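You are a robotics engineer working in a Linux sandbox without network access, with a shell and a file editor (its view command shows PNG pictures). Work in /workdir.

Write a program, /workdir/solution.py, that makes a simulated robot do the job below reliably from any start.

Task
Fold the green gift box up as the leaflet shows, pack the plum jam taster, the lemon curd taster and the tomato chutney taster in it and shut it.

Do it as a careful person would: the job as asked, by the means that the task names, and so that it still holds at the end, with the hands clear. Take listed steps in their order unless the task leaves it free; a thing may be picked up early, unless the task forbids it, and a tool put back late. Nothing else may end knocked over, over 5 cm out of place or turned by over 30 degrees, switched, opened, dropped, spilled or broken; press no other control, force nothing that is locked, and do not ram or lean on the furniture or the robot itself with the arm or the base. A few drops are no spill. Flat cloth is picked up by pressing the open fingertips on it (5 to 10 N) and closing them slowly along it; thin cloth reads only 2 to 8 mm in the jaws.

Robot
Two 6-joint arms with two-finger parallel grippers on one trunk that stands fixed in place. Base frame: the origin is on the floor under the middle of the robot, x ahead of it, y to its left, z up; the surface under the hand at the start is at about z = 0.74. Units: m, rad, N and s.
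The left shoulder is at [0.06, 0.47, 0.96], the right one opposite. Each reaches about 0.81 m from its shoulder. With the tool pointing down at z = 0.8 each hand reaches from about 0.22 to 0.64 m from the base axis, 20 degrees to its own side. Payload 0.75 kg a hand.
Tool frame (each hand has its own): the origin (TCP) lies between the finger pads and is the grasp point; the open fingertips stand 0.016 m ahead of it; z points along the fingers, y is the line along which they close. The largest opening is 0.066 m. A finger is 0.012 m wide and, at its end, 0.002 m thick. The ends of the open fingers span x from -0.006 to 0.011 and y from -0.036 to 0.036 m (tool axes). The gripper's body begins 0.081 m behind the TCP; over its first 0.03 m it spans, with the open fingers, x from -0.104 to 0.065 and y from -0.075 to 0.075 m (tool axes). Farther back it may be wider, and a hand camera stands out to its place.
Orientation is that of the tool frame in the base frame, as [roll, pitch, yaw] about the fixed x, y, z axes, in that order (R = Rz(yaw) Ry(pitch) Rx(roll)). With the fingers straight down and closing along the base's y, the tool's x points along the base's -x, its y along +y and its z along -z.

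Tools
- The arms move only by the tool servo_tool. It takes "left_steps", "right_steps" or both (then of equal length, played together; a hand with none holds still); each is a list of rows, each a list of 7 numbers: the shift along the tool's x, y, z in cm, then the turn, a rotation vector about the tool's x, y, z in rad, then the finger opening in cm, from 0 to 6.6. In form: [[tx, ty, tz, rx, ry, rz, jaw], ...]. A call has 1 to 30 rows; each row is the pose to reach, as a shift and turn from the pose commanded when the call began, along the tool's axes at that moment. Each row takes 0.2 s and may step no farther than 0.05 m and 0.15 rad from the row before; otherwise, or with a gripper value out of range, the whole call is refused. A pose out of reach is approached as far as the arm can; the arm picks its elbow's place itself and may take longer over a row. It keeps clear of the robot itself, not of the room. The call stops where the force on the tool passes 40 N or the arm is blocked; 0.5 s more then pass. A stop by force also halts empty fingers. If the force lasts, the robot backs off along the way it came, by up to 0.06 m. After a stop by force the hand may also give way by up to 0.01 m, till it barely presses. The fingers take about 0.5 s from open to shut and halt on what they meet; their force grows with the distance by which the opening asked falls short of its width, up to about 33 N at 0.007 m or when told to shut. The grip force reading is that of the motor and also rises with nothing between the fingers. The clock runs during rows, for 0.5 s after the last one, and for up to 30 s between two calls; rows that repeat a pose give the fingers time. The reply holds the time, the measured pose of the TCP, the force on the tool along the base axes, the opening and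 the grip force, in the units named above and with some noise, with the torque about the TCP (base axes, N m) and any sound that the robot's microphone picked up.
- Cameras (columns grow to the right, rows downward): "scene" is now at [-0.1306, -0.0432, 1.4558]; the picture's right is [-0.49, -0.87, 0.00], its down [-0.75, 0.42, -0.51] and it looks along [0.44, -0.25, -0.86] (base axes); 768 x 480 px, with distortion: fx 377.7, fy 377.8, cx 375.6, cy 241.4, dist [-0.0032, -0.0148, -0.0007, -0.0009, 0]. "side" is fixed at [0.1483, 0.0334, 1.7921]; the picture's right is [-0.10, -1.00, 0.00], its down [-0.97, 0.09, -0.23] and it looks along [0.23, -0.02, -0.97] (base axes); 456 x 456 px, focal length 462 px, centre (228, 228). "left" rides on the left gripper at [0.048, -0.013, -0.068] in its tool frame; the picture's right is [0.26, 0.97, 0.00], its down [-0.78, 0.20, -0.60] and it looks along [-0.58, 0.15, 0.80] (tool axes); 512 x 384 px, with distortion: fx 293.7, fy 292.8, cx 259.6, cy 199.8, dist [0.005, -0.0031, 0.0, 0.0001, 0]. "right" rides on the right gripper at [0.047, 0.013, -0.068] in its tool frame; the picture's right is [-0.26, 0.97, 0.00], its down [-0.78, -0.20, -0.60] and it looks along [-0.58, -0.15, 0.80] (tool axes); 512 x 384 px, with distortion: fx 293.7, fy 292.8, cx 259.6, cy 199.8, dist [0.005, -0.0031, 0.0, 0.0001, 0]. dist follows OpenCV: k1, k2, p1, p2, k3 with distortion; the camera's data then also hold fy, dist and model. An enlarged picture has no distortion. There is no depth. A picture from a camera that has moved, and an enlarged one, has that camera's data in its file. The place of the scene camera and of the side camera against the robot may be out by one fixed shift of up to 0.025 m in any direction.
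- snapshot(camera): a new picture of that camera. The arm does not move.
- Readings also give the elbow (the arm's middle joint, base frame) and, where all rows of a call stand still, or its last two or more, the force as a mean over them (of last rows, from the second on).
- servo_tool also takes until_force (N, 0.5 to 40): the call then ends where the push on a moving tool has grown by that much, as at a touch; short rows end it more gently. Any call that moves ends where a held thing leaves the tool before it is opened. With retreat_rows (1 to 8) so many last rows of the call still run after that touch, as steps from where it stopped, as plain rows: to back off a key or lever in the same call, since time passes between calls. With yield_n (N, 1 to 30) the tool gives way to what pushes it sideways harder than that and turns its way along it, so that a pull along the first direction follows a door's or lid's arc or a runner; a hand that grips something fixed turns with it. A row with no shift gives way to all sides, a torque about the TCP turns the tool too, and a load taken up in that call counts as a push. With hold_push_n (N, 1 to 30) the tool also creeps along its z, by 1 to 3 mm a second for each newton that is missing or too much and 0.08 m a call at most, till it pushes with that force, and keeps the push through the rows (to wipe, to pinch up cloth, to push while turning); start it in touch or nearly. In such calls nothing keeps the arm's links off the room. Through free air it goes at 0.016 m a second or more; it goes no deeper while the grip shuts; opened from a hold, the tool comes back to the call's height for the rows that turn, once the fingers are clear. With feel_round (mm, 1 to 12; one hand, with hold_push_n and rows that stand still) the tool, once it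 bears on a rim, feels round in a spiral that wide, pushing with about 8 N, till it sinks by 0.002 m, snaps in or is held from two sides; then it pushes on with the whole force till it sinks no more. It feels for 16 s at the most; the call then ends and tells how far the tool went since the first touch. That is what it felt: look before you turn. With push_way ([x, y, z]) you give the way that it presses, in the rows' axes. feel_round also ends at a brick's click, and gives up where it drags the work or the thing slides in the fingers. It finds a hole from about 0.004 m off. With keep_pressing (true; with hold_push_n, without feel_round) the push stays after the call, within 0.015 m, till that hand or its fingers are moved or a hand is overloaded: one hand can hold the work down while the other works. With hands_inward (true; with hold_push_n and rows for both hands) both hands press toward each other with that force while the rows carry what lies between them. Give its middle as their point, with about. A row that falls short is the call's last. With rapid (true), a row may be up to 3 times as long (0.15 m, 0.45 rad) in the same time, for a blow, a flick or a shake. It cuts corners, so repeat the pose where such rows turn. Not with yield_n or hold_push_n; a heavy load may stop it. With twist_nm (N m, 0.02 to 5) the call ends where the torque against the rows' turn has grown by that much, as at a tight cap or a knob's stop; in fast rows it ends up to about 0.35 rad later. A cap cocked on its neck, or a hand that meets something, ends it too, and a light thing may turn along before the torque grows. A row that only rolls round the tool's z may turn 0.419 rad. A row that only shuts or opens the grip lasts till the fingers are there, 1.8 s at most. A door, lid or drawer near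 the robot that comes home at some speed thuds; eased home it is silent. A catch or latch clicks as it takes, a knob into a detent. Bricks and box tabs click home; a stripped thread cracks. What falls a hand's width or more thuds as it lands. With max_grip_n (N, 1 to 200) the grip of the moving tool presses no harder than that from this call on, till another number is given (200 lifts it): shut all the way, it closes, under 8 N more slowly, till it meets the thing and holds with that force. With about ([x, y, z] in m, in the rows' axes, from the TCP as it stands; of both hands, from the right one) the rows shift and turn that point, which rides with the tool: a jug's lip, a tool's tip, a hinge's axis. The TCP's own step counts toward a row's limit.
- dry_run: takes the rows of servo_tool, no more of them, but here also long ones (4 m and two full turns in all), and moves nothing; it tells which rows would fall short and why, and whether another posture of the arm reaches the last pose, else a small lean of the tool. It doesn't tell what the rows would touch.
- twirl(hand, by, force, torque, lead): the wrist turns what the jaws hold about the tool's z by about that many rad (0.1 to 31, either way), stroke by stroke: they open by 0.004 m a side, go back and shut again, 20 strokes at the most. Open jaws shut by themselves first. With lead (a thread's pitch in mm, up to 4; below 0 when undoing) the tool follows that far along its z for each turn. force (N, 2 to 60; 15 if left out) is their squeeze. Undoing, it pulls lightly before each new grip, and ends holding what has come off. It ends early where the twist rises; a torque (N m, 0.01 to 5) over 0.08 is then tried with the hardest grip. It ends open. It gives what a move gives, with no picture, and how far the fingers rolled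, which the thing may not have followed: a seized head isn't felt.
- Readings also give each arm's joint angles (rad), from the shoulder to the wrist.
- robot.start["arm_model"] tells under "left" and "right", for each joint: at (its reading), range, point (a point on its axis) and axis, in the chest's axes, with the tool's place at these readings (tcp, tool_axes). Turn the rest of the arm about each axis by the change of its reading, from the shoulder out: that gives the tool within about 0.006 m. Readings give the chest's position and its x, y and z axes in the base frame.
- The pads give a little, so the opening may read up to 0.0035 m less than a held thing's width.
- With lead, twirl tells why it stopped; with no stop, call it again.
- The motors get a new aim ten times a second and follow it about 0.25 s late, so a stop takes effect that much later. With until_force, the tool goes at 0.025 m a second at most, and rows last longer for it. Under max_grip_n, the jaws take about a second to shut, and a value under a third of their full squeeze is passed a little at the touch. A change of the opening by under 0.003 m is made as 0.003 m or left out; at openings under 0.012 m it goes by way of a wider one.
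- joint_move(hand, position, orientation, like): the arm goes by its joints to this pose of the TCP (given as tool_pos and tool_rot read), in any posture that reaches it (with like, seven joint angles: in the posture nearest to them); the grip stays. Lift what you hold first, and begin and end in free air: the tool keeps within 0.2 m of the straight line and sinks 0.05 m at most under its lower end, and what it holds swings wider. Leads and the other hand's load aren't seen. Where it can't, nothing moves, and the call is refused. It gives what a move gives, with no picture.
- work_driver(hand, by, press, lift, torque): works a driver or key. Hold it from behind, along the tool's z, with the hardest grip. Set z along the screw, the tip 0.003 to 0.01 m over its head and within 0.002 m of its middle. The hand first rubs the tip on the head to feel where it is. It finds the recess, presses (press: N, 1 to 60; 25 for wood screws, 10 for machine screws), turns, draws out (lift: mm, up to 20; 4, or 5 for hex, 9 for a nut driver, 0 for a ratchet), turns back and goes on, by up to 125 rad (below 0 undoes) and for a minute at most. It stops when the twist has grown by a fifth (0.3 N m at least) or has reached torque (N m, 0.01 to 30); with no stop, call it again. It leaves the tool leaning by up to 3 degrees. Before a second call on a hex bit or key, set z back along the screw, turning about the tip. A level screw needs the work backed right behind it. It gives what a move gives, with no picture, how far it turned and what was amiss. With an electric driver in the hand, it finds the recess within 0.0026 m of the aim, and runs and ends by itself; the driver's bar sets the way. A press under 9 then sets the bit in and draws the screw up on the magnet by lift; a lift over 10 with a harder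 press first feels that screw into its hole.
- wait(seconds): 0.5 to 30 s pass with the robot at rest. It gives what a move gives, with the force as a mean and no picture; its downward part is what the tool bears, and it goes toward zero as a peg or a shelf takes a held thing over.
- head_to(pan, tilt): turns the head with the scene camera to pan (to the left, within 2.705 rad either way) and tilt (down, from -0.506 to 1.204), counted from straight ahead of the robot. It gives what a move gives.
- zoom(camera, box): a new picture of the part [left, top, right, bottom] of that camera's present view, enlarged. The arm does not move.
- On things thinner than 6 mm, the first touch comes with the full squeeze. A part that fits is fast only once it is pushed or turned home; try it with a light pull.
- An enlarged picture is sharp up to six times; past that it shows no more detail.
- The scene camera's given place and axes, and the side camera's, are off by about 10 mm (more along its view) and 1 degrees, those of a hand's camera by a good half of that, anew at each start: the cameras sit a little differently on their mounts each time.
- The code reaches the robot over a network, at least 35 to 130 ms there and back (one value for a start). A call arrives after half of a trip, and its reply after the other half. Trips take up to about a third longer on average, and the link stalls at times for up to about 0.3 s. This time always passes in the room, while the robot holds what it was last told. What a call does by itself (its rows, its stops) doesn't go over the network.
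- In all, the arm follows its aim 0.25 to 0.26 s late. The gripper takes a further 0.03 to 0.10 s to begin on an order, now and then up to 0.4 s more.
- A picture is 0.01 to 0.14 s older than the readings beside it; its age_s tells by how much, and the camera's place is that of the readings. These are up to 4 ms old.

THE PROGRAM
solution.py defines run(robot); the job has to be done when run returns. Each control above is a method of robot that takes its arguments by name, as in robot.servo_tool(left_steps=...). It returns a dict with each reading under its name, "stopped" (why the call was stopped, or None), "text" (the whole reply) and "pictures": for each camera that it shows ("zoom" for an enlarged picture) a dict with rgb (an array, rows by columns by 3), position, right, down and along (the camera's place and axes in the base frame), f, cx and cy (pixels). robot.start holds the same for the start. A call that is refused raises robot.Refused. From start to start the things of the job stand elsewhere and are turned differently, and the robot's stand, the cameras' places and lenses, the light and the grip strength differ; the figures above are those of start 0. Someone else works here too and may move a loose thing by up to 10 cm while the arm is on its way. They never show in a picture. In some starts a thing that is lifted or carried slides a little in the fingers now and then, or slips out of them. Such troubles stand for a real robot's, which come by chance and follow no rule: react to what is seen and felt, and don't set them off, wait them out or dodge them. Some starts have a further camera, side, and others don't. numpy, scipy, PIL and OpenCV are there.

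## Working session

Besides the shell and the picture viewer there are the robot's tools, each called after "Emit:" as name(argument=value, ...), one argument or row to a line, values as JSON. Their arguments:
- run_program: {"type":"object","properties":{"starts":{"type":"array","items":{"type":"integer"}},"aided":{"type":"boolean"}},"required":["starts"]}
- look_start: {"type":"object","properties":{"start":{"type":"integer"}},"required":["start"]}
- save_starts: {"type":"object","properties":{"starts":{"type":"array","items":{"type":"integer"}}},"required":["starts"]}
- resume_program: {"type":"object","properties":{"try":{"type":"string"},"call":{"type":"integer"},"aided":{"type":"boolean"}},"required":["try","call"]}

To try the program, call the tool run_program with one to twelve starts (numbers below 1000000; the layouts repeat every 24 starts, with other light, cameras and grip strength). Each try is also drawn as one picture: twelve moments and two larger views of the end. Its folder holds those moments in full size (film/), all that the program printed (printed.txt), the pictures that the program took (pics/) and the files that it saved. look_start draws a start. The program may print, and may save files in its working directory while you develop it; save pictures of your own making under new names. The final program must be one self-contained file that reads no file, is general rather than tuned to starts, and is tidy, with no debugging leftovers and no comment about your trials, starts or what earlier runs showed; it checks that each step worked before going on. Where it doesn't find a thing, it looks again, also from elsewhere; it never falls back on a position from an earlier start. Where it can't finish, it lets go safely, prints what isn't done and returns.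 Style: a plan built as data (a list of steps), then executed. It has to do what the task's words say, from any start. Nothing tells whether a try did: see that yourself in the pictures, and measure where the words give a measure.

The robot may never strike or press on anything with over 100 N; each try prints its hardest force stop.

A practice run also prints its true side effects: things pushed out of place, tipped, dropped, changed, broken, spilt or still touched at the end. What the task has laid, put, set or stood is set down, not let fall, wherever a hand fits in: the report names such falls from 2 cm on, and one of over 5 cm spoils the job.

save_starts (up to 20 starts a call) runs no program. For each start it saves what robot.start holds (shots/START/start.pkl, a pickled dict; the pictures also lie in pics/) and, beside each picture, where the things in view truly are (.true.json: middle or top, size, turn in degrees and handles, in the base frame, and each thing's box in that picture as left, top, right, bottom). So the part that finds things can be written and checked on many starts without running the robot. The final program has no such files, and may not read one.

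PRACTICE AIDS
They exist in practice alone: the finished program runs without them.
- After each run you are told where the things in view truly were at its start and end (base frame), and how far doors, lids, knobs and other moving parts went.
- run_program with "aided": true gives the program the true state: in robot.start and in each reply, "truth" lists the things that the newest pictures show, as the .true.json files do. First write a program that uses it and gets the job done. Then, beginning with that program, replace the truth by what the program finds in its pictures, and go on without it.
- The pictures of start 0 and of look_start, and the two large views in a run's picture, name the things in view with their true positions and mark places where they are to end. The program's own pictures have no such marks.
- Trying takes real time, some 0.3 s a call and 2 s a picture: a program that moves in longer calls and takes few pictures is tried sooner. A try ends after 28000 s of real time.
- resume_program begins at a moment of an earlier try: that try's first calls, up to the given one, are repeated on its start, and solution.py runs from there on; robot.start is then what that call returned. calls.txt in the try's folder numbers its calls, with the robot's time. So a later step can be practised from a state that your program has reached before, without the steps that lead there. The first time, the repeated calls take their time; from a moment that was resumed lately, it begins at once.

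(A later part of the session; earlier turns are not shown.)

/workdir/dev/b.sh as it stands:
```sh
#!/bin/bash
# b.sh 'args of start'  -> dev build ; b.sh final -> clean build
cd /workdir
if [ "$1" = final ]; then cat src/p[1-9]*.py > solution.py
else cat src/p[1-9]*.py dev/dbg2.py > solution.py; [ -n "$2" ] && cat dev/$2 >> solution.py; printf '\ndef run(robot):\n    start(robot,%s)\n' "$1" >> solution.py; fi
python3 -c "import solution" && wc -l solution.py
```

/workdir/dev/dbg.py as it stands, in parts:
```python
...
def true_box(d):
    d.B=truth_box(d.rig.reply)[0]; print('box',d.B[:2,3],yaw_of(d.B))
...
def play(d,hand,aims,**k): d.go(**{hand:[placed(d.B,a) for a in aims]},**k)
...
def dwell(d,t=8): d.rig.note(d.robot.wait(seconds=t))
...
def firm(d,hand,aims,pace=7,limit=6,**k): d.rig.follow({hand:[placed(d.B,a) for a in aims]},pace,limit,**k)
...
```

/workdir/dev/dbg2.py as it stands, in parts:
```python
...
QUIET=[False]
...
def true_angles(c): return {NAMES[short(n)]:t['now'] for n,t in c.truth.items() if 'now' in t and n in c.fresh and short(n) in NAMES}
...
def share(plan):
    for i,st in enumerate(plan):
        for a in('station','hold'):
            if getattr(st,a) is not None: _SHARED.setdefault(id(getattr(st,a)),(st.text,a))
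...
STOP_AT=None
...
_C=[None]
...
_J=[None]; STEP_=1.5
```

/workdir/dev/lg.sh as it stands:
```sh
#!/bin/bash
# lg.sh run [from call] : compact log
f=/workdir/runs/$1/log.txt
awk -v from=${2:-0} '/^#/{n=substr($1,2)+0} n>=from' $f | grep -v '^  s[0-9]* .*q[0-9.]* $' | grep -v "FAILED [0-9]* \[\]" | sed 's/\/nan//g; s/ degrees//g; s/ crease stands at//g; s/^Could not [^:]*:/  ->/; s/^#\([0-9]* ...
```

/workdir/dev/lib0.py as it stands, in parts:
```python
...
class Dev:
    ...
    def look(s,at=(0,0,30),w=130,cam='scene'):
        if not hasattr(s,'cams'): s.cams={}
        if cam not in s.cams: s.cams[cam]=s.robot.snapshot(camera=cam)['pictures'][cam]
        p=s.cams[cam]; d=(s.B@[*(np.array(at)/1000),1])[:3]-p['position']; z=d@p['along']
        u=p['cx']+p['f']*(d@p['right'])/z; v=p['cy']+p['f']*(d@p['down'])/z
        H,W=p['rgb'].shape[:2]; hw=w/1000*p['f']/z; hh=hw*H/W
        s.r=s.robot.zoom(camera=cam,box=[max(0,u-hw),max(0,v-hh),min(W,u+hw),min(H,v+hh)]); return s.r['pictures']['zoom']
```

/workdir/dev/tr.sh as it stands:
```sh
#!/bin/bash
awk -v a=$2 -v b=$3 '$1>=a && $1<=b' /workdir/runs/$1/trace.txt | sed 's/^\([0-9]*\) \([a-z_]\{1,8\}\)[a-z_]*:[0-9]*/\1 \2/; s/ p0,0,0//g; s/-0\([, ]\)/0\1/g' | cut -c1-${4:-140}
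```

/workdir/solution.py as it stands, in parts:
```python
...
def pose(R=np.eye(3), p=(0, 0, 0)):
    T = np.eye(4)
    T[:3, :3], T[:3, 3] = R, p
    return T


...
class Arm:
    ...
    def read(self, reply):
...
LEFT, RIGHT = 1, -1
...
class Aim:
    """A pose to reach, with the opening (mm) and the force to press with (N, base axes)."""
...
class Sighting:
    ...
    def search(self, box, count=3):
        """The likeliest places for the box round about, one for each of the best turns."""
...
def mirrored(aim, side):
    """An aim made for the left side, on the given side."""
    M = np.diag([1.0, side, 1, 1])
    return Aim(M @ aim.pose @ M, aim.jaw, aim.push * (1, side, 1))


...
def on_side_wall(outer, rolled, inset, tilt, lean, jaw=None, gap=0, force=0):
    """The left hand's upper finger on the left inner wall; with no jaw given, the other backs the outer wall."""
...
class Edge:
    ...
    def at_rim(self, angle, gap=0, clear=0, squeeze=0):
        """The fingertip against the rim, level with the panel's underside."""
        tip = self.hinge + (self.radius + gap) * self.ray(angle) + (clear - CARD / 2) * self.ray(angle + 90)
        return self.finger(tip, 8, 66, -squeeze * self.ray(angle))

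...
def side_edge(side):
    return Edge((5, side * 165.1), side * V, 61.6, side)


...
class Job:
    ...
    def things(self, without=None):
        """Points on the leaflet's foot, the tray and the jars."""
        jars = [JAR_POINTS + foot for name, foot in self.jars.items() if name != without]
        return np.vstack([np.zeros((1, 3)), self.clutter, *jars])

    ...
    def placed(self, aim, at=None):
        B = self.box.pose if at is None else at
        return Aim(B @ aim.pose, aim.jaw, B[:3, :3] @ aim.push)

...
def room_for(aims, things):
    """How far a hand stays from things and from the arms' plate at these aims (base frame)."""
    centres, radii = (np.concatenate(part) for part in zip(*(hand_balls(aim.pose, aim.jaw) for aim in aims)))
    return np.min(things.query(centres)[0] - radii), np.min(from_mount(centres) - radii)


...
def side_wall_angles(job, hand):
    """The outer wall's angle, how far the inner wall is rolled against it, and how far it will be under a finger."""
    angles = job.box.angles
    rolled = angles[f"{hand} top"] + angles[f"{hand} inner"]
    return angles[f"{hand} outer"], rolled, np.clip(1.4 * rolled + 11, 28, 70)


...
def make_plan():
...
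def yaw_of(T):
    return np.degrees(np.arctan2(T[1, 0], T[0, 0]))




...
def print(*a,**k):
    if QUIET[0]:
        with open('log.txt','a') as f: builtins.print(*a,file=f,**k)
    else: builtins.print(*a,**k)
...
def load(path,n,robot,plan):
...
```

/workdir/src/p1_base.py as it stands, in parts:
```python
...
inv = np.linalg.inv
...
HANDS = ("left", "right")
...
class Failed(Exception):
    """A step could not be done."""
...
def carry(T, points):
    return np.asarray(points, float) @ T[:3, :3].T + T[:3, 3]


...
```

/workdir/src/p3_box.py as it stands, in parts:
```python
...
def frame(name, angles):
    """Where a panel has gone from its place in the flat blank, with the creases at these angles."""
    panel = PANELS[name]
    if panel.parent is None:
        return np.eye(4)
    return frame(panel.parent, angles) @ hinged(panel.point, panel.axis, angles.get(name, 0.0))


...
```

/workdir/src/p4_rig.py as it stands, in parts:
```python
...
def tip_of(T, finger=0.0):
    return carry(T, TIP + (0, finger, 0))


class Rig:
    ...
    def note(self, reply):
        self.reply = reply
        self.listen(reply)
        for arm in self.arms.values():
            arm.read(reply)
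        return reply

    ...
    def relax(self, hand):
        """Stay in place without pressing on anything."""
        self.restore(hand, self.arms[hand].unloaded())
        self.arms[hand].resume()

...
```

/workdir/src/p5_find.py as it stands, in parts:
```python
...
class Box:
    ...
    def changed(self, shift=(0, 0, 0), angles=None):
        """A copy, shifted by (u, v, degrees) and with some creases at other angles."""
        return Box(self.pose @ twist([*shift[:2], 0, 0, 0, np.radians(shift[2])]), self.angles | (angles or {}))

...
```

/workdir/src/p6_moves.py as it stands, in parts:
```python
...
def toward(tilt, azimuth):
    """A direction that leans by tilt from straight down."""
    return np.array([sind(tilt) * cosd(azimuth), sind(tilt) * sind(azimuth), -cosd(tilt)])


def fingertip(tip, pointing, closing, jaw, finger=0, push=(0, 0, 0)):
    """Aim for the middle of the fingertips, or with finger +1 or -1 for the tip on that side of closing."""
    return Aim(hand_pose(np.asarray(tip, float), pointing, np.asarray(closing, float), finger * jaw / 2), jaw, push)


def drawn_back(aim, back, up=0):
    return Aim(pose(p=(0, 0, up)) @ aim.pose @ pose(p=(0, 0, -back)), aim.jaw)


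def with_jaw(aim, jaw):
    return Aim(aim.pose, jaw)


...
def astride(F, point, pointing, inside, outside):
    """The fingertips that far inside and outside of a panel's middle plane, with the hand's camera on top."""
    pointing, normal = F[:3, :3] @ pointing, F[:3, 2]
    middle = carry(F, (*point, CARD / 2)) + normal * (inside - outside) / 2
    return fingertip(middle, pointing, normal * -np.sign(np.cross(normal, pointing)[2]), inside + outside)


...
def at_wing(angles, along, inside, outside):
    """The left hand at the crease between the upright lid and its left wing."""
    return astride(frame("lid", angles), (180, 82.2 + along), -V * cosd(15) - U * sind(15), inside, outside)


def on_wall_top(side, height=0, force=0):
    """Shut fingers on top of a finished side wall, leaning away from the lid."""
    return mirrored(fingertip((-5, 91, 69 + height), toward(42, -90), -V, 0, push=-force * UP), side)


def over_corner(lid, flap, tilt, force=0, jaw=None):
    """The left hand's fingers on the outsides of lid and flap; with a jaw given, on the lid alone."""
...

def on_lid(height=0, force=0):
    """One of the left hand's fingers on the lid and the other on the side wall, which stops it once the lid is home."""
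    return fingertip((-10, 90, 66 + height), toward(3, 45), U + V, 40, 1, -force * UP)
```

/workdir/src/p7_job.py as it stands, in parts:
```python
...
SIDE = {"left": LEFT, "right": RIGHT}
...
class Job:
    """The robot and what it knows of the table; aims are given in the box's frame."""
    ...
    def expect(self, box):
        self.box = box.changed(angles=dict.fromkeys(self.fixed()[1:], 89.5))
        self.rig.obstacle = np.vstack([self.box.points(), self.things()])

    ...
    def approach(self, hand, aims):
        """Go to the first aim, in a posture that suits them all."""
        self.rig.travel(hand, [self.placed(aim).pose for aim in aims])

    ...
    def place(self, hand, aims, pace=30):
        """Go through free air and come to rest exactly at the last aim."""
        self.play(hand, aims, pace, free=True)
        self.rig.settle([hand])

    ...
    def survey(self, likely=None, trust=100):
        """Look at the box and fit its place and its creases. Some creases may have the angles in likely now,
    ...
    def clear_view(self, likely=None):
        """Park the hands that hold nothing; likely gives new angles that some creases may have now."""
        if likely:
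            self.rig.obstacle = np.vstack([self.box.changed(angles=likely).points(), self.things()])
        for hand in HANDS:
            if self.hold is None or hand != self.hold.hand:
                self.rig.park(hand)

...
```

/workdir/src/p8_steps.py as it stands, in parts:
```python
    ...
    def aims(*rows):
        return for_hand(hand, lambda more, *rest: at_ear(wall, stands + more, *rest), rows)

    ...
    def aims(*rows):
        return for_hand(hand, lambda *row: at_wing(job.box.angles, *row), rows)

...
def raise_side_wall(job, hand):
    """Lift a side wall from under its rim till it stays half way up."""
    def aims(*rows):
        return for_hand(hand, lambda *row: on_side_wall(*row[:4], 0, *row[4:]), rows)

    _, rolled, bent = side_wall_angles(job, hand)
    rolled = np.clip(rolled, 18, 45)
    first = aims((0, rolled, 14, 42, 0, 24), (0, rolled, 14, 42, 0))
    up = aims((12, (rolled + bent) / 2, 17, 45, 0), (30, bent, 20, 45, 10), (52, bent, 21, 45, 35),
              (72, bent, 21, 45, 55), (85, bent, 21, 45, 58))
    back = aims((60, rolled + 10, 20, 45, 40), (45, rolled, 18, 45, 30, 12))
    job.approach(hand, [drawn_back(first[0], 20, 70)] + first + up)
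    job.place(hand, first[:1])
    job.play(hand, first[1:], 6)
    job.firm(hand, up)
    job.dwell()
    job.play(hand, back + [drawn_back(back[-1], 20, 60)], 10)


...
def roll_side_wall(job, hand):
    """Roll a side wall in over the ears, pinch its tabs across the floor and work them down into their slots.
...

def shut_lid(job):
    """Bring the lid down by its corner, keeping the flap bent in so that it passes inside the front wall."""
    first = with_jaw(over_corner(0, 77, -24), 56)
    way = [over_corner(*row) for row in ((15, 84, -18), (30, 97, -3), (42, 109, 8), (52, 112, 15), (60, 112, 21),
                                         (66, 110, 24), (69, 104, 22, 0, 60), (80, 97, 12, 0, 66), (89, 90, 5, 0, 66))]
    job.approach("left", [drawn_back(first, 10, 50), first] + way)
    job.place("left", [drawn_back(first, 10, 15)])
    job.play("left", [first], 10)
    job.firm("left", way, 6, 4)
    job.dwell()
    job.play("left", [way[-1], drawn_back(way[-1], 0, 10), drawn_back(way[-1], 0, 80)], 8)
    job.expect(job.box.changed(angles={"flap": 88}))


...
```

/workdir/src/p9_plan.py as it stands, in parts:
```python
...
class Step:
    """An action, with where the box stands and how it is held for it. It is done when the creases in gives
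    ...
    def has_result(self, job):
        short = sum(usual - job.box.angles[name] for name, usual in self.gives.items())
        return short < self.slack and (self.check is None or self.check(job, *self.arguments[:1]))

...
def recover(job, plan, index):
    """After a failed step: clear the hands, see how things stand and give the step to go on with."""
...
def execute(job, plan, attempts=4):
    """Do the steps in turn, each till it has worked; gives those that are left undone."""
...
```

```bash
cd /workdir && cat > dev/t77.py <<'E'
import sys,glob,re,os
sys.path.insert(0,'/workdir')
from solution import *
import solution as S
plan=make_plan()
for f in sorted(glob.glob('/workdir/runs/*/log.txt'),key=lambda p:int(p.split('start')[-1].split('/')[0])%24):
    run=f.split('/')[-2]
    if int(run.split('_')[0])<99: continue
    m=re.search(r'#(\d+) t\d+ raise the right side wall',open(f).read())
    if not m: continue
    try: job,_=load(run,int(m[1]),None,plan)
    except Exception as e: print(run,'x',e); continue
    _,rolled,bent=side_wall_angles(job,'right'); r=np.clip(rolled,18,45)
    a=mirrored(on_side_wall(0,r,14,42,0,0,24),RIGHT); th=cKDTree(job.things())
    out=[room_for([job.placed(Aim(pose(p=(u,0,0))@a.pose,0))],th) for u in(-40,-20,0,15,30)]
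    print(int(run.split('start')[1])%24,run,np.round(job.box.pose[:2,3]),round(yaw_of(job.box.pose)),'rolled',round(rolled),[round(o[0]) for o in out],[round(o[1]) for o in out], 'rim',round(room_for([job.placed(side_edge(RIGHT).at_rim(0,7))],th)[0]))
E
python3 dev/t77.py
```

```text
0 103_start0 [367. 226.] -8 rolled 12 [70, 59, 49, 45, 40] [36, 56, 76, 91, 106] rim 133
0 102_start0 [365. 225.] -9 rolled 20 [71, 60, 50, 45, 41] [33, 53, 73, 87, 102] rim 132
1 126_start193 [368. 222.] -9 rolled 16 [57, 77, 69, 57, 46] [36, 56, 76, 90, 105] rim 90
1 124_start169 [366. 224.] -9 rolled 10 [108, 90, 74, 61, 50] [32, 51, 71, 86, 101] rim 139
1 101_start1 [366. 226.] -9 rolled 18 [107, 89, 73, 61, 49] [33, 53, 72, 87, 102] rim 140
1 109_start145 [367. 226.] -9 rolled 13 [106, 89, 72, 60, 49] [35, 54, 74, 89, 104] rim 139
2 102_start2 [367. 226.] -8 rolled 19 [111, 109, 109, 111, 113] [40, 60, 79, 94, 109] rim 199
2 103_start2 [363. 224.] -9 rolled 13 [110, 107, 105, 105, 107] [28, 48, 68, 82, 97] rim 195
3 101_start3 [366. 224.] -9 rolled 15 [108, 103, 93, 82, 73] [34, 54, 74, 89, 103] rim 165
4 104_start28 [368. 223.] -9 rolled 14 [48, 45, 45, 34, 23] [32, 52, 72, 87, 102] rim 105
5 101_start5 [367. 226.] -8 rolled 31 [74, 60, 47, 40, 34] [39, 59, 79, 94, 108] rim 106
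5 102_start5 [366. 227.] -9 rolled 29 [73, 62, 48, 40, 34] [35, 54, 74, 89, 104] rim 108
5 103_start5 [363. 224.] -10 rolled 11 [64, 58, 47, 36, 26] [25, 45, 64, 79, 94] rim 109
6 103_start6 [365. 223.] -9 rolled 14 [44, 55, 69, 65, 52] [29, 49, 68, 83, 98] rim 138
6 102_start6 [368. 226.] -8 rolled 19 [51, 63, 72, 60, 48] [37, 57, 77, 91, 106] rim 138
7 104_start31 [365. 223.] -9 rolled 13 [46, 35, 28, 26, 26] [31, 51, 70, 85, 100] rim 93
7 099_start7 [364. 223.] -9 rolled 22 [50, 40, 33, 31, 30] [29, 49, 68, 83, 98] rim 95
8 104_start32 [367. 224.] -9 rolled 14 [94, 86, 80, 78, 77] [33, 52, 72, 87, 102] rim 170
8 099_start8 [365. 224.] -9 rolled 17 [95, 86, 80, 78, 77] [31, 51, 71, 86, 100] rim 170
9 101_start9 [366. 225.] -9 rolled 19 [55, 44, 37, 36, 34] [33, 53, 72, 87, 102] rim 123
10 126_start202 [363. 222.] -4 rolled 14 [-18, -20, -3, 9, 9] [58, 78, 98, 112, 127] rim 25
10 099_start10 [365. 225.] 0 rolled 17 [-19, -3, 9, 9, 15] [79, 99, 119, 134, 149] rim 34
10 101_start10 [365. 223.] -1 rolled 18 [-20, -6, 9, 9, 13] [75, 95, 115, 130, 145] rim 33
11 106_start107 [365. 224.] -9 rolled 15 [57, 43, 34, 31, 29] [31, 51, 71, 85, 100] rim 119
11 102_start11 [365. 221.] -10 rolled 17 [58, 44, 33, 29, 28] [28, 48, 68, 82, 97] rim 117
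12 101_start12 [366. 226.] -9 rolled 27 [20, 15, 16, 21, 22] [32, 52, 72, 87, 102] rim 83
12 106_start108 [366. 224.] -9 rolled 9 [16, 10, 11, 17, 17] [34, 54, 74, 88, 103] rim 80
12 102_start12 [364. 222.] -9 rolled 16 [11, 7, 6, 10, 17] [27, 47, 67, 81, 96] rim 77
13 126_start205 [364. 248.] -9 rolled 12 [22, 18, 16, 7, -6] [31, 51, 71, 86, 100] rim 70
13 102_start13 [376. 240.] -13 rolled 20 [26, 21, 13, 8, 3] [22, 41, 60, 75, 90] rim 66
14 102_start14 [363. 223.] -10 rolled 20 [27, 23, 22, 24, 9] [25, 45, 65, 80, 94] rim 79
15 103_start15 [365. 226.] -9 rolled 10 [91, 89, 90, 92, 94] [34, 53, 73, 88, 103] rim 181
16 101_start16 [386. 224.] -16 rolled 13 [18, 18, 3, -9, -17] [18, 37, 57, 71, 86] rim 41
16 099_start16 [382. 221.] -1 rolled 12 [-17, -11, 3, 9, 10] [87, 107, 127, 142, 157] rim 34
17 103_start17 [364. 221.] -10 rolled 10 [62, 48, 36, 29, 24] [24, 44, 64, 78, 93] rim 67
18 104_start42 [367. 226.] -8 rolled 11 [95, 96, 97, 98, 99] [37, 57, 76, 91, 106] rim 188
19 104_start43 [379. 239.] -16 rolled 14 [19, 15, -3, -15, -20] [9, 28, 48, 62, 76] rim 25
20 104_start44 [365. 225.] -9 rolled 23 [65, 63, 62, 64, 66] [32, 51, 71, 86, 101] rim 148
21 104_start45 [367. 225.] -8 rolled 13 [29, 21, 19, 19, 14] [36, 56, 76, 90, 105] rim 44
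21 126_start213 [366. 227.] -9 rolled 15 [32, 24, 19, 19, 17] [30, 50, 69, 84, 99] rim 49
22 104_start46 [365. 226.] -9 rolled 11 [66, 58, 52, 47, 43] [31, 51, 71, 85, 100] rim 136
```

```bash
cd /workdir && sed -i 's/^    out=.*/    A=lambda u,t: job.placed(Aim(pose(p=(u*t,0,0))@mirrored(on_side_wall(0,r,14,42,0,0,24*t),RIGHT).pose,0)); out=[room_for([A(u,t) for t in(1,0.5,0)],th) for u in(-35,-18,0,18,35)]/' dev/t77.py && python3 dev/t77.py | awk '$1==10||$1==12||$1==13||$1==16||$1==19||$1==21'; sed -n 130,226p src/p5_find.py; grep -n "def is_shut" -A4 src/p3_box.py
```

```text
10 126_start202 [363. 222.] -4 rolled 14 [-20, -19, -3, 5, 5] [63, 80, 98, 99, 99] rim 25
10 099_start10 [365. 225.] 0 rolled 17 [-16, -1, 9, 9, 9] [84, 101, 119, 119, 119] rim 34
10 101_start10 [365. 223.] -1 rolled 18 [-19, -4, 9, 9, 9] [80, 97, 115, 115, 115] rim 33
12 101_start12 [366. 226.] -9 rolled 27 [18, 14, 16, 23, 21] [37, 54, 72, 76, 76] rim 83
12 106_start108 [366. 224.] -9 rolled 9 [13, 9, 11, 17, 16] [39, 56, 74, 77, 77] rim 80
12 102_start12 [364. 222.] -9 rolled 16 [13, 7, 6, 12, 14] [32, 49, 67, 71, 71] rim 77
13 126_start205 [364. 248.] -9 rolled 12 [19, 18, 16, 5, -9] [36, 53, 71, 74, 74] rim 70
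13 102_start13 [376. 240.] -13 rolled 20 [22, 21, 13, 8, -2] [26, 43, 60, 66, 66] rim 66
16 101_start16 [386. 224.] -16 rolled 13 [4, 4, 3, -11, -17] [23, 39, 57, 63, 63] rim 41
16 099_start16 [382. 221.] -1 rolled 12 [-17, -10, 3, 3, 3] [92, 109, 127, 128, 128] rim 34
19 104_start43 [379. 239.] -16 rolled 14 [2, 2, -3, -17, -19] [14, 30, 48, 54, 54] rim 25
21 104_start45 [367. 225.] -8 rolled 13 [18, 18, 18, 18, 10] [41, 58, 76, 79, 79] rim 44
21 126_start213 [366. 227.] -9 rolled 15 [18, 18, 18, 18, 14] [35, 52, 69, 73, 73] rim 49
        ends += [carry(F, CREASES[name][:, None] + np.outer((-2, 2), PANELS[name].axis))
                 for F, name in zip(self.frames(), PANELS) if self.angles[name] > 35]
        ends = np.vstack(ends)
        shown = ends[~self.hides(view.pose[:3, 3], ends.mean(1))]
        return cv2.polylines(np.zeros(view.green.shape, np.uint8), np.int32(16 * view.project(shown)),
                             False, 1, 4, shift=4)


class Sighting:
    """A view of the box; balls (centres, radii) cover what stands in front of it."""

    def __init__(self, view, balls=((), ())):
        self.view = view
        self.clear = clear = np.ones(view.green.shape, np.uint8)
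        for centre, radius in zip(*balls):
            centre = carry(inv(view.pose), centre)
            cv2.circle(clear, np.int32(view.pixels(centre)), int(radius * view.focal[0] / max(centre[2], 1)), 0, -1)
        green, brown = view.green > 0.04, view.green < -0.045
        self.evidence = (green.astype(np.float32) - (brown | (clear & ~green & (view.bright > 110)).astype(bool)))
        self.evidence *= view.bright > 12
        shades = np.log(view.smooth + 8)
        slope = np.sqrt(np.sum(cv2.Sobel(shades, -1, 1, 0) ** 2 + cv2.Sobel(shades, -1, 0, 1) ** 2, -1))
        self.sharpness = (np.clip(cv2.dilate(slope, np.ones((2, 2), np.uint8)) / 2.4, 0, 1) - 0.25) * clear

    def score(self, box):
        """How many more green pixels than others the box covers."""
        return cv2.sumElems(self.evidence * box.drawn(self.view))[0]

    def likeness(self, box):
        """The score, with credit for edges and folds that show where they should."""
        return self.score(box) + cv2.sumElems(self.sharpness * box.lines(self.view))[0]

    def slide(self, box, steps):
        """Shift and turn the box while that makes it cover more green."""
        best = self.score(box)
        for step in steps:
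            for _ in range(12):
                tried = [box.changed(step * way * (1, 1, 0.4)) for way in np.vstack([np.eye(3), -np.eye(3)])]
                scores = [self.score(other) for other in tried]
                if max(scores) <= best:
                    break
                best, box = max(scores), tried[np.argmax(scores)]
        return box

    def search(self, box, count=3):
        """The likeliest places for the box round about, one for each of the best turns."""
        faces, places = Box(np.eye(4), box.angles).faces()[::2], []

        def score(other):
            return cv2.sumElems(self.evidence * silhouette(self.view, [carry(other.pose, face) for face in faces]))[0]

        for turn in range(-60, 61, 15):
            shifts = itertools.product(range(-140, 141, 35), range(-175, 176, 35), [turn])
            places.append(max(map(box.changed, shifts), key=score))
        return sorted(places, key=score)[-count:]

    def scan(self, box, name):
        """Try one crease at all angles; without evidence it keeps the one it has."""
        angles = np.arange(-9.0, 126, 3)
        scores = [self.likeness(box.changed(angles={name: angle})) - 1.5 * abs(angle - box.angles[name])
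                  for angle in angles]
        return box.changed(angles={name: angles[np.argmax(scores)]})

    def refine(self, box):
        """Fit pose and angles to the edges of the green faces; also gives the share of those in sight that fit."""
        view, camera = self.view, inv(self.view.pose)
        prior, x = np.r_[10, 10, 4, np.full(len(PANELS), 2.0)], np.zeros(3 + len(PANELS))

        def model(x):
            return box.changed(x[:3], {name: box.angles[name] + change for name, change in zip(PANELS, x[3:])})

        for reach in (6, 4, 3):
            middle, along, outward, across = model(x).cuts()
            lift = CARD / 2 * np.sign(np.sum(across * (view.pose[:3, 3] - middle), 1))[:, None]
            at, normal = view.normals(carry(camera, middle + lift * across),
                                      *(d @ camera[:3, :3].T for d in (along, outward)))
            image = model(x).drawn(view)
            inside, outside = (map_coordinates(image, (at + d * normal).T[::-1], order=0) for d in (-2.5, 2))
            found, score = find_edges(view.green, at, normal, reach, card_to_wood)
            shown = (inside > outside) & ~model(x).hides(view.pose[:3, 3], middle)
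            good = shown & (score > 1)

            def residual(x):
                middle, _, _, across = model(x).cuts()
                return np.sum((view.project(middle + lift * across) - found) * normal, 1)[good] / 3

            x, _ = solve_robust(residual, x, prior, reach / 9, 2)
        unhidden = shown & (map_coordinates(self.clear, at.T[::-1], order=0) > 0)
        return model(x), np.sum(np.abs(residual(x)) < 0.5) / (np.sum(unhidden | good) + 10)

    def fit(self, box, doubtful):
        for steps in ((32, 16, 8, 4, 2), (2, 1)):
            box = self.slide(box, steps)
            for name in doubtful:
                box = self.scan(box, name)
        return self.refine(box)
```

```bash
cd /workdir && grep -n "def is_shut" -A3 src/*.py; python3 - <<'E'
import re
p='src/p8_steps.py'; s=open(p).read()
s=s.replace('''    """Lift a side wall from under its rim till it stays half way up."""
''','''    """Come under a side wall's rim from where there is most room, and lift it till it stays half way up."""
''')
s=s.replace('''    first = aims((0, rolled, 14, 42, 0, 24), (0, rolled, 14, 42, 0))
''','''    beside, under = aims((0, rolled, 14, 42, 0, 24), (0, rolled, 14, 42, 0))
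    things = cKDTree(job.things())
    beside = max((Aim(pose(p=aside * U) @ beside.pose, 0) for aside in (0, 18, -18, 35, -35)),
                 key=lambda aim: min(room_for([job.placed(aim)], things)[0], 20))
''')
s=s.replace('''    job.approach(hand, [drawn_back(first[0], 20, 70)] + first + up)
    job.place(hand, first[:1])
    job.play(hand, first[1:], 6)
''','''    job.approach(hand, [drawn_back(beside, 20, 70), beside, under] + up)
    job.place(hand, [beside])
    job.play(hand, [under], 6)
''')
old=s[s.index('def shut_lid(job):'):s.index('    job.approach("left", [drawn_back(first, 10, 50), first] + way)')]
s=s.replace(old,'''def reopen_lid(job):
    """Lift a lid that hasn't gone in by its left edge, and bend it back till it stays open."""
    start = min(job.box.angles["lid"], 78)
    way = [beside_lid(angle) for angle in np.linspace(start, -15, 7)]
    job.approach("left", [drawn_back(way[0], 60)] + way)
    job.place("left", [drawn_back(way[0], 25)])
    job.play("left", way, 6)
    job.dwell()
    job.play("left", [beside_lid(5), beside_lid(22), drawn_back(beside_lid(22), 60)], 8)
    job.clear_view({"lid": 22})
    job.survey({"lid": 22, "flap": 78})
    if job.box.angles["lid"] > 42:
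        raise Failed("the lid does not open again")


def shut_lid(job):
    """Bring the lid down by its corner, keeping the flap bent in so that it passes inside the front wall."""
    if job.box.angles["lid"] > 42:
        reopen_lid(job)
    start = job.box.angles["lid"] if job.attempt else 0
    first = with_jaw(over_corner(start, 77, 0.6 * start - 24), 56)
    way = [over_corner(*row) for row in ((15, 84, -18), (30, 97, -3), (43, 110, 8), (52, 116, 15), (60, 116, 21),
                                         (66, 111, 24), (69, 104, 22, 0, 60), (80, 97, 12, 0, 66), (89, 90, 5, 0, 66))
           if row[0] > start]
''')
open(p,'w').write(s)
p='src/p6_moves.py'; s=open(p).read()
s=s.replace('''def on_lid(height=0''','''def beside_lid(lid):
    """The left hand's shut fingers pressed into the wing just under the lid's left edge."""
    return fingertip(carry(frame("lid", {"back": 90, "lid": lid}), (208, 77, 12)), toward(65, -105), U, 0)


def on_lid(height=0''')
open(p,'w').write(s)
E
cat src/p[1-9]*.py > /tmp/s.py; cd /tmp; python3 -c "
from s import *
np.set_printoptions(precision=2,suppress=True)
print(beside_lid(69).pose, tip_of(beside_lid(69).pose), tip_of(beside_lid(78).pose)); print(at_wing({'back':90},46,44,22).pose)"
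```

```text
src/p5_find.py:82:    def is_shut(self):
src/p5_find.py-83-        return self.angles["lid"] > 65
src/p5_find.py-84-
src/p5_find.py-85-    def frames(self):
[[  0.     0.97  -0.23 -24.17]
 [  0.43  -0.21  -0.88  89.57]
 [ -0.9   -0.1   -0.42  97.49]
 [  0.     0.     0.     1.  ]] [-27.92  77.    87.76] [-30.2   77.    74.29]
[[ -0.     1.    -0.    45.5 ]
 [  0.26  -0.    -0.97 142.8 ]
 [ -0.97  -0.    -0.26 132.33]
 [  0.     0.     0.     1.  ]]
```

```bash
cd /workdir && sed -i "s/middle plane, with the hand's camera on top/middle plane, with the hand's bulkier side on top/" src/p6_moves.py && cat > dev/e66.py <<'E'


def finish(job,plan,text,attempts,first=0):
    k=[s.text for s in plan].index(text); plan=plan[k-1:]; plan[0]=Step('-',lambda job:0); plan[1].failures=first
    try: undone=execute(job,plan,attempts)
    except Halt: undone=None
    QUIET[0]=False; print('UNDONE' if undone else 'DONE',job.rig.robot.n,job.rig.robot.t)

def lid_test(robot,force=False):
    QUIET[0]=True; plan=make_plan(); share(plan)
    job,text=load("126_start213",984,robot,plan); c=_C[0]=job.rig.robot; _J[0]=job; c.n=940
    step=[s for s in plan if s.text==text][0]; job.hold=step.hold; job.station.place=job.box.pose
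    job.rig.note(c.wait(seconds=0.5))
    job.survey({"lid":58,"flap":110}); print(true_angles(c),true_box(c)[:2,3],yaw_of(true_box(c)),job.box.pose[:2,3],yaw_of(job.box.pose))
    a=job.rig.arms['left']; print('tip',tip_of(inv(job.box.pose)@a.pose),a.width,a.force)
    job.rig.look('left'); job.rig.look('right'); print(true_angles(c))
    for h in HANDS: job.rig.relax(h)
    job.play("right",[on_wall_top(RIGHT,0,15)],3)
    if force: job.firm("left",[over_corner(*r) for r in ((52,105,15),(52,92,15),(60,92,21),(66,92,24))],6,4)
    job.firm("left",[over_corner(*r) for r in ((60,112,21),(66,110,24),(69,104,22,0,60),(80,97,12,0,66),(89,90,5,0,66))[force:]],6,4)
    job.dwell(); e=over_corner(89,90,5,0,66)
    job.play("left",[e,drawn_back(e,0,10),drawn_back(e,0,80)],8); job.expect(job.box.changed(angles={"flap":88,"lid":0}))
    job.clear_view(step.gives); job.survey(step.gives); print('result',step.has_result(job))
    i=recover(job,plan,plan.index(step)); finish(job,plan,plan[i].text,3,1)

def roll_test(robot,ck,offs):
    global STOP_AT
    QUIET[0]=True; plan=make_plan(); share(plan)
    job,text=load(*ck,robot,plan); c=_C[0]=job.rig.robot; _J[0]=job
    if job.station is not None: job.station.place=job.box.pose
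    k=[s.text for s in plan].index(text); STOP_AT=plan[k+1].text
    def shifted(job,hand):
        P=Job.placed
        Job.placed=lambda j,aim,at=None: P(j,Aim(pose(p=np.multiply(offs,(1,SIDE[hand],1)))@aim.pose,aim.jaw,aim.push),at)
        try: roll_side_wall(job,hand)
        finally: Job.placed=P
    plan[k].action=shifted; finish(job,plan,text,1)

def start(robot,force=False,offs=(0,0,0)):
    t=robot.start['time'] if 'time' in robot.start else float(re.search(r'time: ([\d.]+)',robot.start['text'])[1])
    if t>1300: lid_test(robot,force)
    else: roll_test(robot,("126_start193",628),offs)
E
dev/b.sh 'offs=(0,2,3)' e66.py
```

```text
2402 solution.py
```

Emit:
resume_program(
  try="125_start213",
  call=940,
  aided=true,
)

```text
start 213: the program crashed; ended at 1428 s after 7 calls; force stops 3, the hardest at 52 N; side effects: gift tray was pushed out of place; gift front is still touched; picture: runs/127_start213/film.png
truly, at the start (base frame, m): green gift box middle [0.374, 0.273, 0.741], turned -106.0 degrees; plum jam taster middle [0.426, -0.208, 0.764], turned 3.0 degrees; green gift box inside top [0.378, 0.272, 0.743], turned -106.0 degrees; lemon curd taster middle [0.423, -0.145, 0.764], turned 3.0 degrees; tomato chutney taster middle [0.42, -0.082, 0.764], turned 3.0 degrees; green gift box right outer wall middle [0.339, 0.152, 0.741], turned to -0.0 degrees (shut 90.0, open 0.0); taster tray middle [0.423, -0.145, 0.746], turned 3.0 degrees; green gift box right back ear middle [0.426, 0.138, 0.741], turned to 0.0 degrees (shut 90.0, open 0.0); green gift box right wall top middle [0.328, 0.118, 0.741], turned to 0.0 degrees (shut 90.0, open 0.0); green gift box right front ear middle [0.258, 0.187, 0.741], turned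 to -0.0 degrees (shut 90.0, open 0.0); green gift box back wall middle [0.46, 0.248, 0.741], turned to -0.0 degrees (shut 90.0, open 0.0); green gift box front wall middle [0.289, 0.298, 0.741], turned to 0.0 degrees (shut 90.0, open 0.0); green gift box right inner wall middle [0.319, 0.084, 0.741], turned to 0.0 degrees (shut 90.0, open 0.0); green gift box right lid wing middle [0.514, 0.121, 0.741], turned to 0.0 degrees (shut 90.0, open 0.0); green gift box lid middle [0.543, 0.223, 0.741], turned to -0.0 degrees (shut 90.0, open 0.0); green gift box left outer wall middle [0.409, 0.394, 0.741], turned to -0.0 degrees (shut 90.0, open 0.0)
truly, at the end (base frame, m): green gift box middle [0.379, 0.033, 0.741], turned -89.0 degrees; plum jam taster middle [0.522, -0.269, 0.764], turned 4.0 degrees; green gift box inside top [0.383, 0.033, 0.743], turned -89.0 degrees; lemon curd taster middle [0.52, -0.205, 0.764], turned 3.0 degrees; tomato chutney taster middle [0.515, -0.142, 0.764], turned 2.0 degrees; green gift box right front ear middle [0.345, -0.057, 0.775], turned to 92.4 degrees (shut 90.0, open 0.0); green gift box front wall middle [0.318, 0.032, 0.773], turned to 83.0 degrees (shut 90.0, open 0.0); green gift box left front ear middle [0.342, 0.122, 0.775], turned to 88.9 degrees (shut 90.0, open 0.0); green gift box right back ear middle [0.427, -0.058, 0.78], turned to 86.8 degrees (shut 90.0, open 0.0); green gift box right outer wall middle [0.381, -0.093, 0.741], turned to -0.0 degrees (shut 90.0, open 0.0); green gift box left inner wall middle [0.376, 0.191, 0.802], turned to 58.2 degrees (shut 90.0, open 0.0); green gift box left outer wall middle [0.377, 0.156, 0.754], turned to 22.9 degrees (shut 90.0, open 0.0); green gift box back wall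 middle [0.449, 0.034, 0.771], turned to 65.4 degrees (shut 90.0, open 0.0); green gift box right wall top middle [0.381, -0.129, 0.742], turned to 0.1 degrees (shut 90.0, open 0.0); green gift box left wall top middle [0.377, 0.189, 0.769], turned to 9.0 degrees (shut 90.0, open 0.0); green gift box left back ear middle [0.425, 0.132, 0.78], turned to 69.8 degrees (shut 90.0, open 0.0)
truly, parts that move: green gift box right outer wall turns from 90 (shut) to 0 (open) degrees: -0 at the start, -0 to 2.3 on the way, -0 at the end; green gift box right back ear turns from 90 (shut) to 0 (open) degrees: 0 at the start, 0 to 152.4 on the way, 86.8 at the end; green gift box right wall top turns from 90 (shut) to 0 (open) degrees: 0 at the start, -0.1 to 0.2 on the way, 0.1 at the end; green gift box right front ear turns from 90 (shut) to 0 (open) degrees: -0 at the start, -27.9 to 158.9 on the way, 92.4 at the end; green gift box back wall turns from 90 (shut) to 0 (open) degrees: -0 at the start, -0 to 130.8 on the way, 65.4 at the end; green gift box front wall turns from 90 (shut) to 0 (open) degrees: 0 at the start, 0 to 146.6 on the way, 83 at the end; green gift box right inner wall turns from 90 (shut) to 0 (open) degrees: 0 at the start, 0 to 0 on the way, 0 at the end; green gift box right lid wing turns from 90 (shut) to 0 (open) degrees: 0 at the start, -0.3 to 1.4 on the way, 0.9 at the end
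Traceback (most recent call last):
  File "solution.py", line 2402, in run
    start(robot,offs=(0,2,3))
    ~~~~~^^^^^^^^^^^^^^^^^^^^
  File "solution.py", line 2398, in start
    if t>1300: lid_test(robot,force)
               ~~~~~~~~^^^^^^^^^^^^^
  File "solution.py", line 2371, in lid_test
    job.survey({"lid":58,"flap":110}); print(true_angles(c),true_box(c)[:2,3],yaw_of(true_box(c)),job.box.pose[:2,3],yaw_of(job.box.pose))
    ~~~~~~~~~~^^^^^^^^^^^^^^^^^^^^^^^
  File "solution.py", line 2281, in _survey2
    try: _survey(job,likely,*a)
         ~~~~~~~^^^^^^^^^^^^^^^
  File "solution.py", line 1301, in survey
    raise Failed("the box does not show clearly")
<run_path>.Failed: the box does not show clearly
```

Emit:
resume_program(
  try="126_start193",
  call=628,
  aided=true,
)

```text
start 193: the program ran to its end; ended at 1067 s after 57 calls; force stops 0; side effects: gift is still touched; picture: runs/128_start193/film.png
truly, at the start (base frame, m): green gift box middle [0.363, 0.147, 0.741], turned -58.0 degrees; plum jam taster middle [0.5, -0.157, 0.764], turned 157.0 degrees; green gift box inside top [0.367, 0.149, 0.743], turned -58.0 degrees; lemon curd taster middle [0.475, -0.215, 0.764], turned 157.0 degrees; tomato chutney taster middle [0.45, -0.273, 0.764], turned 157.0 degrees; taster tray middle [0.475, -0.215, 0.746], turned 157.0 degrees; green gift box front wall middle [0.288, 0.101, 0.741], turned to 0.0 degrees (shut 90.0, open 0.0); green gift box right front ear middle [0.349, 0.003, 0.741], turned to -0.0 degrees (shut 90.0, open 0.0); green gift box right inner wall middle [0.466, -0.021, 0.741], turned to 0.0 degrees (shut 90.0, open 0.0); green gift box left front ear middle [0.228, 0.199, 0.741], turned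 to -0.0 degrees (shut 90.0, open 0.0); green gift box right outer wall middle [0.429, 0.04, 0.741], turned to -0.0 degrees (shut 90.0, open 0.0); green gift box right wall top middle [0.448, 0.009, 0.741], turned to 0.0 degrees (shut 90.0, open 0.0); green gift box left outer wall middle [0.297, 0.254, 0.741], turned to -0.0 degrees (shut 90.0, open 0.0); green gift box back wall middle [0.439, 0.194, 0.741], turned to -0.0 degrees (shut 90.0, open 0.0); green gift box left wall top middle [0.278, 0.285, 0.741], turned to 0.0 degrees (shut 90.0, open 0.0); green gift box right back ear middle [0.498, 0.095, 0.741], turned to 0.0 degrees (shut 90.0, open 0.0)
truly, at the end (base frame, m): green gift box middle [0.327, 0.121, 0.741], turned -91.0 degrees; plum jam taster middle [0.5, -0.157, 0.764], turned 157.0 degrees; green gift box inside top [0.331, 0.121, 0.743], turned -91.0 degrees; lemon curd taster middle [0.475, -0.215, 0.764], turned 157.0 degrees; tomato chutney taster middle [0.45, -0.273, 0.764], turned 157.0 degrees; green gift box front wall middle [0.27, 0.122, 0.774], turned to 89.4 degrees (shut 90.0, open 0.0); green gift box right inner wall middle [0.326, 0.034, 0.774], turned to 85.9 degrees (shut 90.0, open 0.0); green gift box right front ear middle [0.294, 0.031, 0.773], turned to 89.5 degrees (shut 90.0, open 0.0); green gift box right outer wall middle [0.326, 0.027, 0.774], turned to 89.6 degrees (shut 90.0, open 0.0); green gift box right back ear middle [0.358, 0.03, 0.773], turned to 89.5 degrees (shut 90.0, open 0.0); green gift box right wall top middle [0.326, 0.031, 0.806], turned to 93.4 degrees (shut 90.0, open 0.0); green gift box back wall middle [0.384, 0.12, 0.774], turned to 89.3 degrees (shut 90.0, open 0.0); green gift box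 left inner wall middle [0.328, 0.207, 0.775], turned to 95.5 degrees (shut 90.0, open 0.0); green gift box left front ear middle [0.297, 0.211, 0.773], turned to 89.5 degrees (shut 90.0, open 0.0); green gift box left outer wall middle [0.328, 0.214, 0.774], turned to 89.6 degrees (shut 90.0, open 0.0); green gift box lid middle [0.384, 0.12, 0.861], turned to 0.6 degrees (shut 90.0, open 0.0)
truly, parts that move: green gift box front wall turns from 90 (shut) to 0 (open) degrees: 0 at the start, 0 to 147.2 on the way, 89.4 at the end; green gift box right front ear turns from 90 (shut) to 0 (open) degrees: -0 at the start, -28.2 to 158.1 on the way, 89.5 at the end; green gift box right inner wall turns from 90 (shut) to 0 (open) degrees: 0 at the start, 0 to 109.5 on the way, 85.9 at the end; green gift box left front ear turns from 90 (shut) to 0 (open) degrees: -0 at the start, -28.7 to 172 on the way, 89.5 at the end; green gift box right outer wall turns from 90 (shut) to 0 (open) degrees: -0 at the start, -0 to 90.9 on the way, 89.6 at the end; green gift box right wall top turns from 90 (shut) to 0 (open) degrees: 0 at the start, 0 to 98.7 on the way, 93.4 at the end; green gift box left outer wall turns from 90 (shut) to 0 (open) degrees: -0 at the start, -0 to 90.5 on the way, 89.6 at the end; green gift box back wall turns from 90 (shut) to 0 (open) degrees: -0 at the start, -0 to 132.1 on the way, 89.3 at the end
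DONE 685 1066.7
```

```bash
cd /workdir && cat > dev/r2.sh <<'E'
#!/bin/bash
dev/lg.sh $1 | grep -E "HEARD|->|STOP.*[^d]$"; dev/tr.sh $1 0 2000 200 | grep roll_sid | sed 's/ [LR]|F[0-9]* m[-0-9,]*//; s/roll_sid //; s/ [rl][bf]e=[0-9]*//g; s/ box[-0-9,]*//; s/ p[-0-9,]* / /' | awk '{k=$2; if(k!=p&&NR>1) print l a; if(k!=p) a=""; p=k; l=$1" "$2" "$3" "$4" "$5; for(i=6;i<=NF;i++) a=a" "$i}' | sed -n "${2:-4},${3:-11}p"
E
chmod +x dev/r2.sh; dev/r2.sh 128_start193; dev/b.sh 'offs=(0,3,-3)' e66.py
```

```text
  HEARD 670 click, click
635 L[5,126,67] m-0.5,0.9,0.7 F-1,2,3 w41 low=76
639 L[5,107,66] m0.6,-1.5,0.3 F-3,3,2 w41 liw=18 lwt=12 low=90 liw=21 lwt=15 lwt=12
643 L[5,103,64] m1.9,0.1,0.4 F5,5,6 w41 liw=24 lwt=19 lwt=27 lwt=29
647 L[5,94,68] m1.5,3.1,-0.0 F0,5,9 w28 lwt=38 lwt=41 lwt=44 lwt=46
649 L[5,87,64] m-0.8,1.2,-1.2 F0,3,4 w22 lwt=95 liw=21 lwt=87 low=89
653 L[5,83,49] m1.9,0.6,1.0 F0,0,2 w29 liw=30 lwt=99 low=90 liw=28
656 L[5,76,31] m-0.2,0.2,-0.3 F0,4,5 w40 liw=36 liw=40
663 L[5,80,26] m-0.6,-1.3,0.4 F1,-2,1 w34 liw=48 liw=51
2402 solution.py
```

Emit:
resume_program(
  try="126_start193",
  call=628,
  aided=true,
)

```text
start 193: the program ran to its end; ended at 1036 s after 29 calls; force stops 1, the hardest at 44 N; side effects: none; picture: runs/129_start193/film.png
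truly, at the start (base frame, m): green gift box middle [0.363, 0.147, 0.741], turned -58.0 degrees; plum jam taster middle [0.5, -0.157, 0.764], turned 157.0 degrees; green gift box inside top [0.367, 0.149, 0.743], turned -58.0 degrees; lemon curd taster middle [0.475, -0.215, 0.764], turned 157.0 degrees; tomato chutney taster middle [0.45, -0.273, 0.764], turned 157.0 degrees; taster tray middle [0.475, -0.215, 0.746], turned 157.0 degrees; green gift box front wall middle [0.288, 0.101, 0.741], turned to 0.0 degrees (shut 90.0, open 0.0); green gift box right front ear middle [0.349, 0.003, 0.741], turned to -0.0 degrees (shut 90.0, open 0.0); green gift box right inner wall middle [0.466, -0.021, 0.741], turned to 0.0 degrees (shut 90.0, open 0.0); green gift box left front ear middle [0.228, 0.199, 0.741], turned to -0.0 degrees (shut 90.0, open 0.0); green gift box right outer wall middle [0.429, 0.04, 0.741], turned to -0.0 degrees (shut 90.0, open 0.0); green gift box right wall top middle [0.448, 0.009, 0.741], turned to 0.0 degrees (shut 90.0, open 0.0); green gift box left outer wall middle [0.297, 0.254, 0.741], turned to -0.0 degrees (shut 90.0, open 0.0); green gift box back wall middle [0.439, 0.194, 0.741], turned to -0.0 degrees (shut 90.0, open 0.0); green gift box left wall top middle [0.278, 0.285, 0.741], turned to 0.0 degrees (shut 90.0, open 0.0); green gift box right back ear middle [0.498, 0.095, 0.741], turned to 0.0 degrees (shut 90.0, open 0.0)
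truly, at the end (base frame, m): green gift box middle [0.328, 0.123, 0.741], turned -91.0 degrees; plum jam taster middle [0.5, -0.157, 0.764], turned 157.0 degrees; green gift box inside top [0.332, 0.123, 0.743], turned -91.0 degrees; lemon curd taster middle [0.475, -0.215, 0.764], turned 157.0 degrees; tomato chutney taster middle [0.45, -0.273, 0.764], turned 157.0 degrees; green gift box left lid wing middle [0.389, 0.228, 0.862], turned to 1.2 degrees (shut 90.0, open 0.0); green gift box left inner wall middle [0.331, 0.238, 0.826], turned to 15.4 degrees (shut 90.0, open 0.0); green gift box left wall top middle [0.331, 0.256, 0.796], turned to 54.6 degrees (shut 90.0, open 0.0); green gift box left outer wall middle [0.331, 0.237, 0.767], turned to 51.6 degrees (shut 90.0, open 0.0); green gift box tuck flap middle [0.389, 0.122, 0.945], turned to 0.0 degrees (shut 90.0, open 0.0); green gift box left front ear middle [0.298, 0.213, 0.773], turned to 90.9 degrees (shut 90.0, open 0.0); green gift box left back ear middle [0.362, 0.212, 0.773], turned to 90.9 degrees (shut 90.0, open 0.0); green gift box lid middle [0.387, 0.122, 0.861], turned to 0.6 degrees (shut 90.0, open 0.0)
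truly, parts that move: green gift box front wall turns from 90 (shut) to 0 (open) degrees: 0 at the start, 0 to 88.9 on the way, 88.9 at the end; green gift box right front ear turns from 90 (shut) to 0 (open) degrees: -0 at the start, -0 to 89.5 on the way, 89.5 at the end; green gift box right inner wall turns from 90 (shut) to 0 (open) degrees: 0 at the start, 0 to 85.9 on the way, 85.9 at the end; green gift box left front ear turns from 90 (shut) to 0 (open) degrees: -0 at the start, -0 to 106.9 on the way, 90.9 at the end; green gift box right outer wall turns from 90 (shut) to 0 (open) degrees: -0 at the start, -0 to 89.6 on the way, 89.6 at the end; green gift box right wall top turns from 90 (shut) to 0 (open) degrees: 0 at the start, 0 to 93.5 on the way, 93.5 at the end; green gift box left outer wall turns from 90 (shut) to 0 (open) degrees: -0 at the start, -0 to 90.9 on the way, 51.6 at the end; green gift box back wall turns from 90 (shut) to 0 (open) degrees: -0 at the start, -0 to 88.5 on the way, 88.5 at the end
UNDONE 657 1035.3
```

```bash
cd /workdir && dev/r2.sh 129_start193
```

```text
  STOP 648 row 2 (left hand): force on tool passed its limit at 44 N (the readings are from a
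  -> a move was stopped in row 2 (left hand): force on tool passed its limit at 44 N (the readings are from after stop); commanded
633 L[5,127,61] m0.5,-0.1,0.1 F-1,1,3 w41 low=77
635 L[5,108,60] m-1.8,0.1,-0.7 F-8,13,10 w41 lwt=15 low=90 lwt=16
639 L[5,104,58] m-1.0,1.5,1.1 F-7,12,13 w41 lwt=35 lwt=49 lwt=50
643 L[5,95,62] m-0.7,4.2,-0.4 F-7,9,14 w28 lwt=90 liw=12
647 L[5,88,58] m1.4,7.2,5.8 F-14,18,26 w21 liw=8 lwt=95
```

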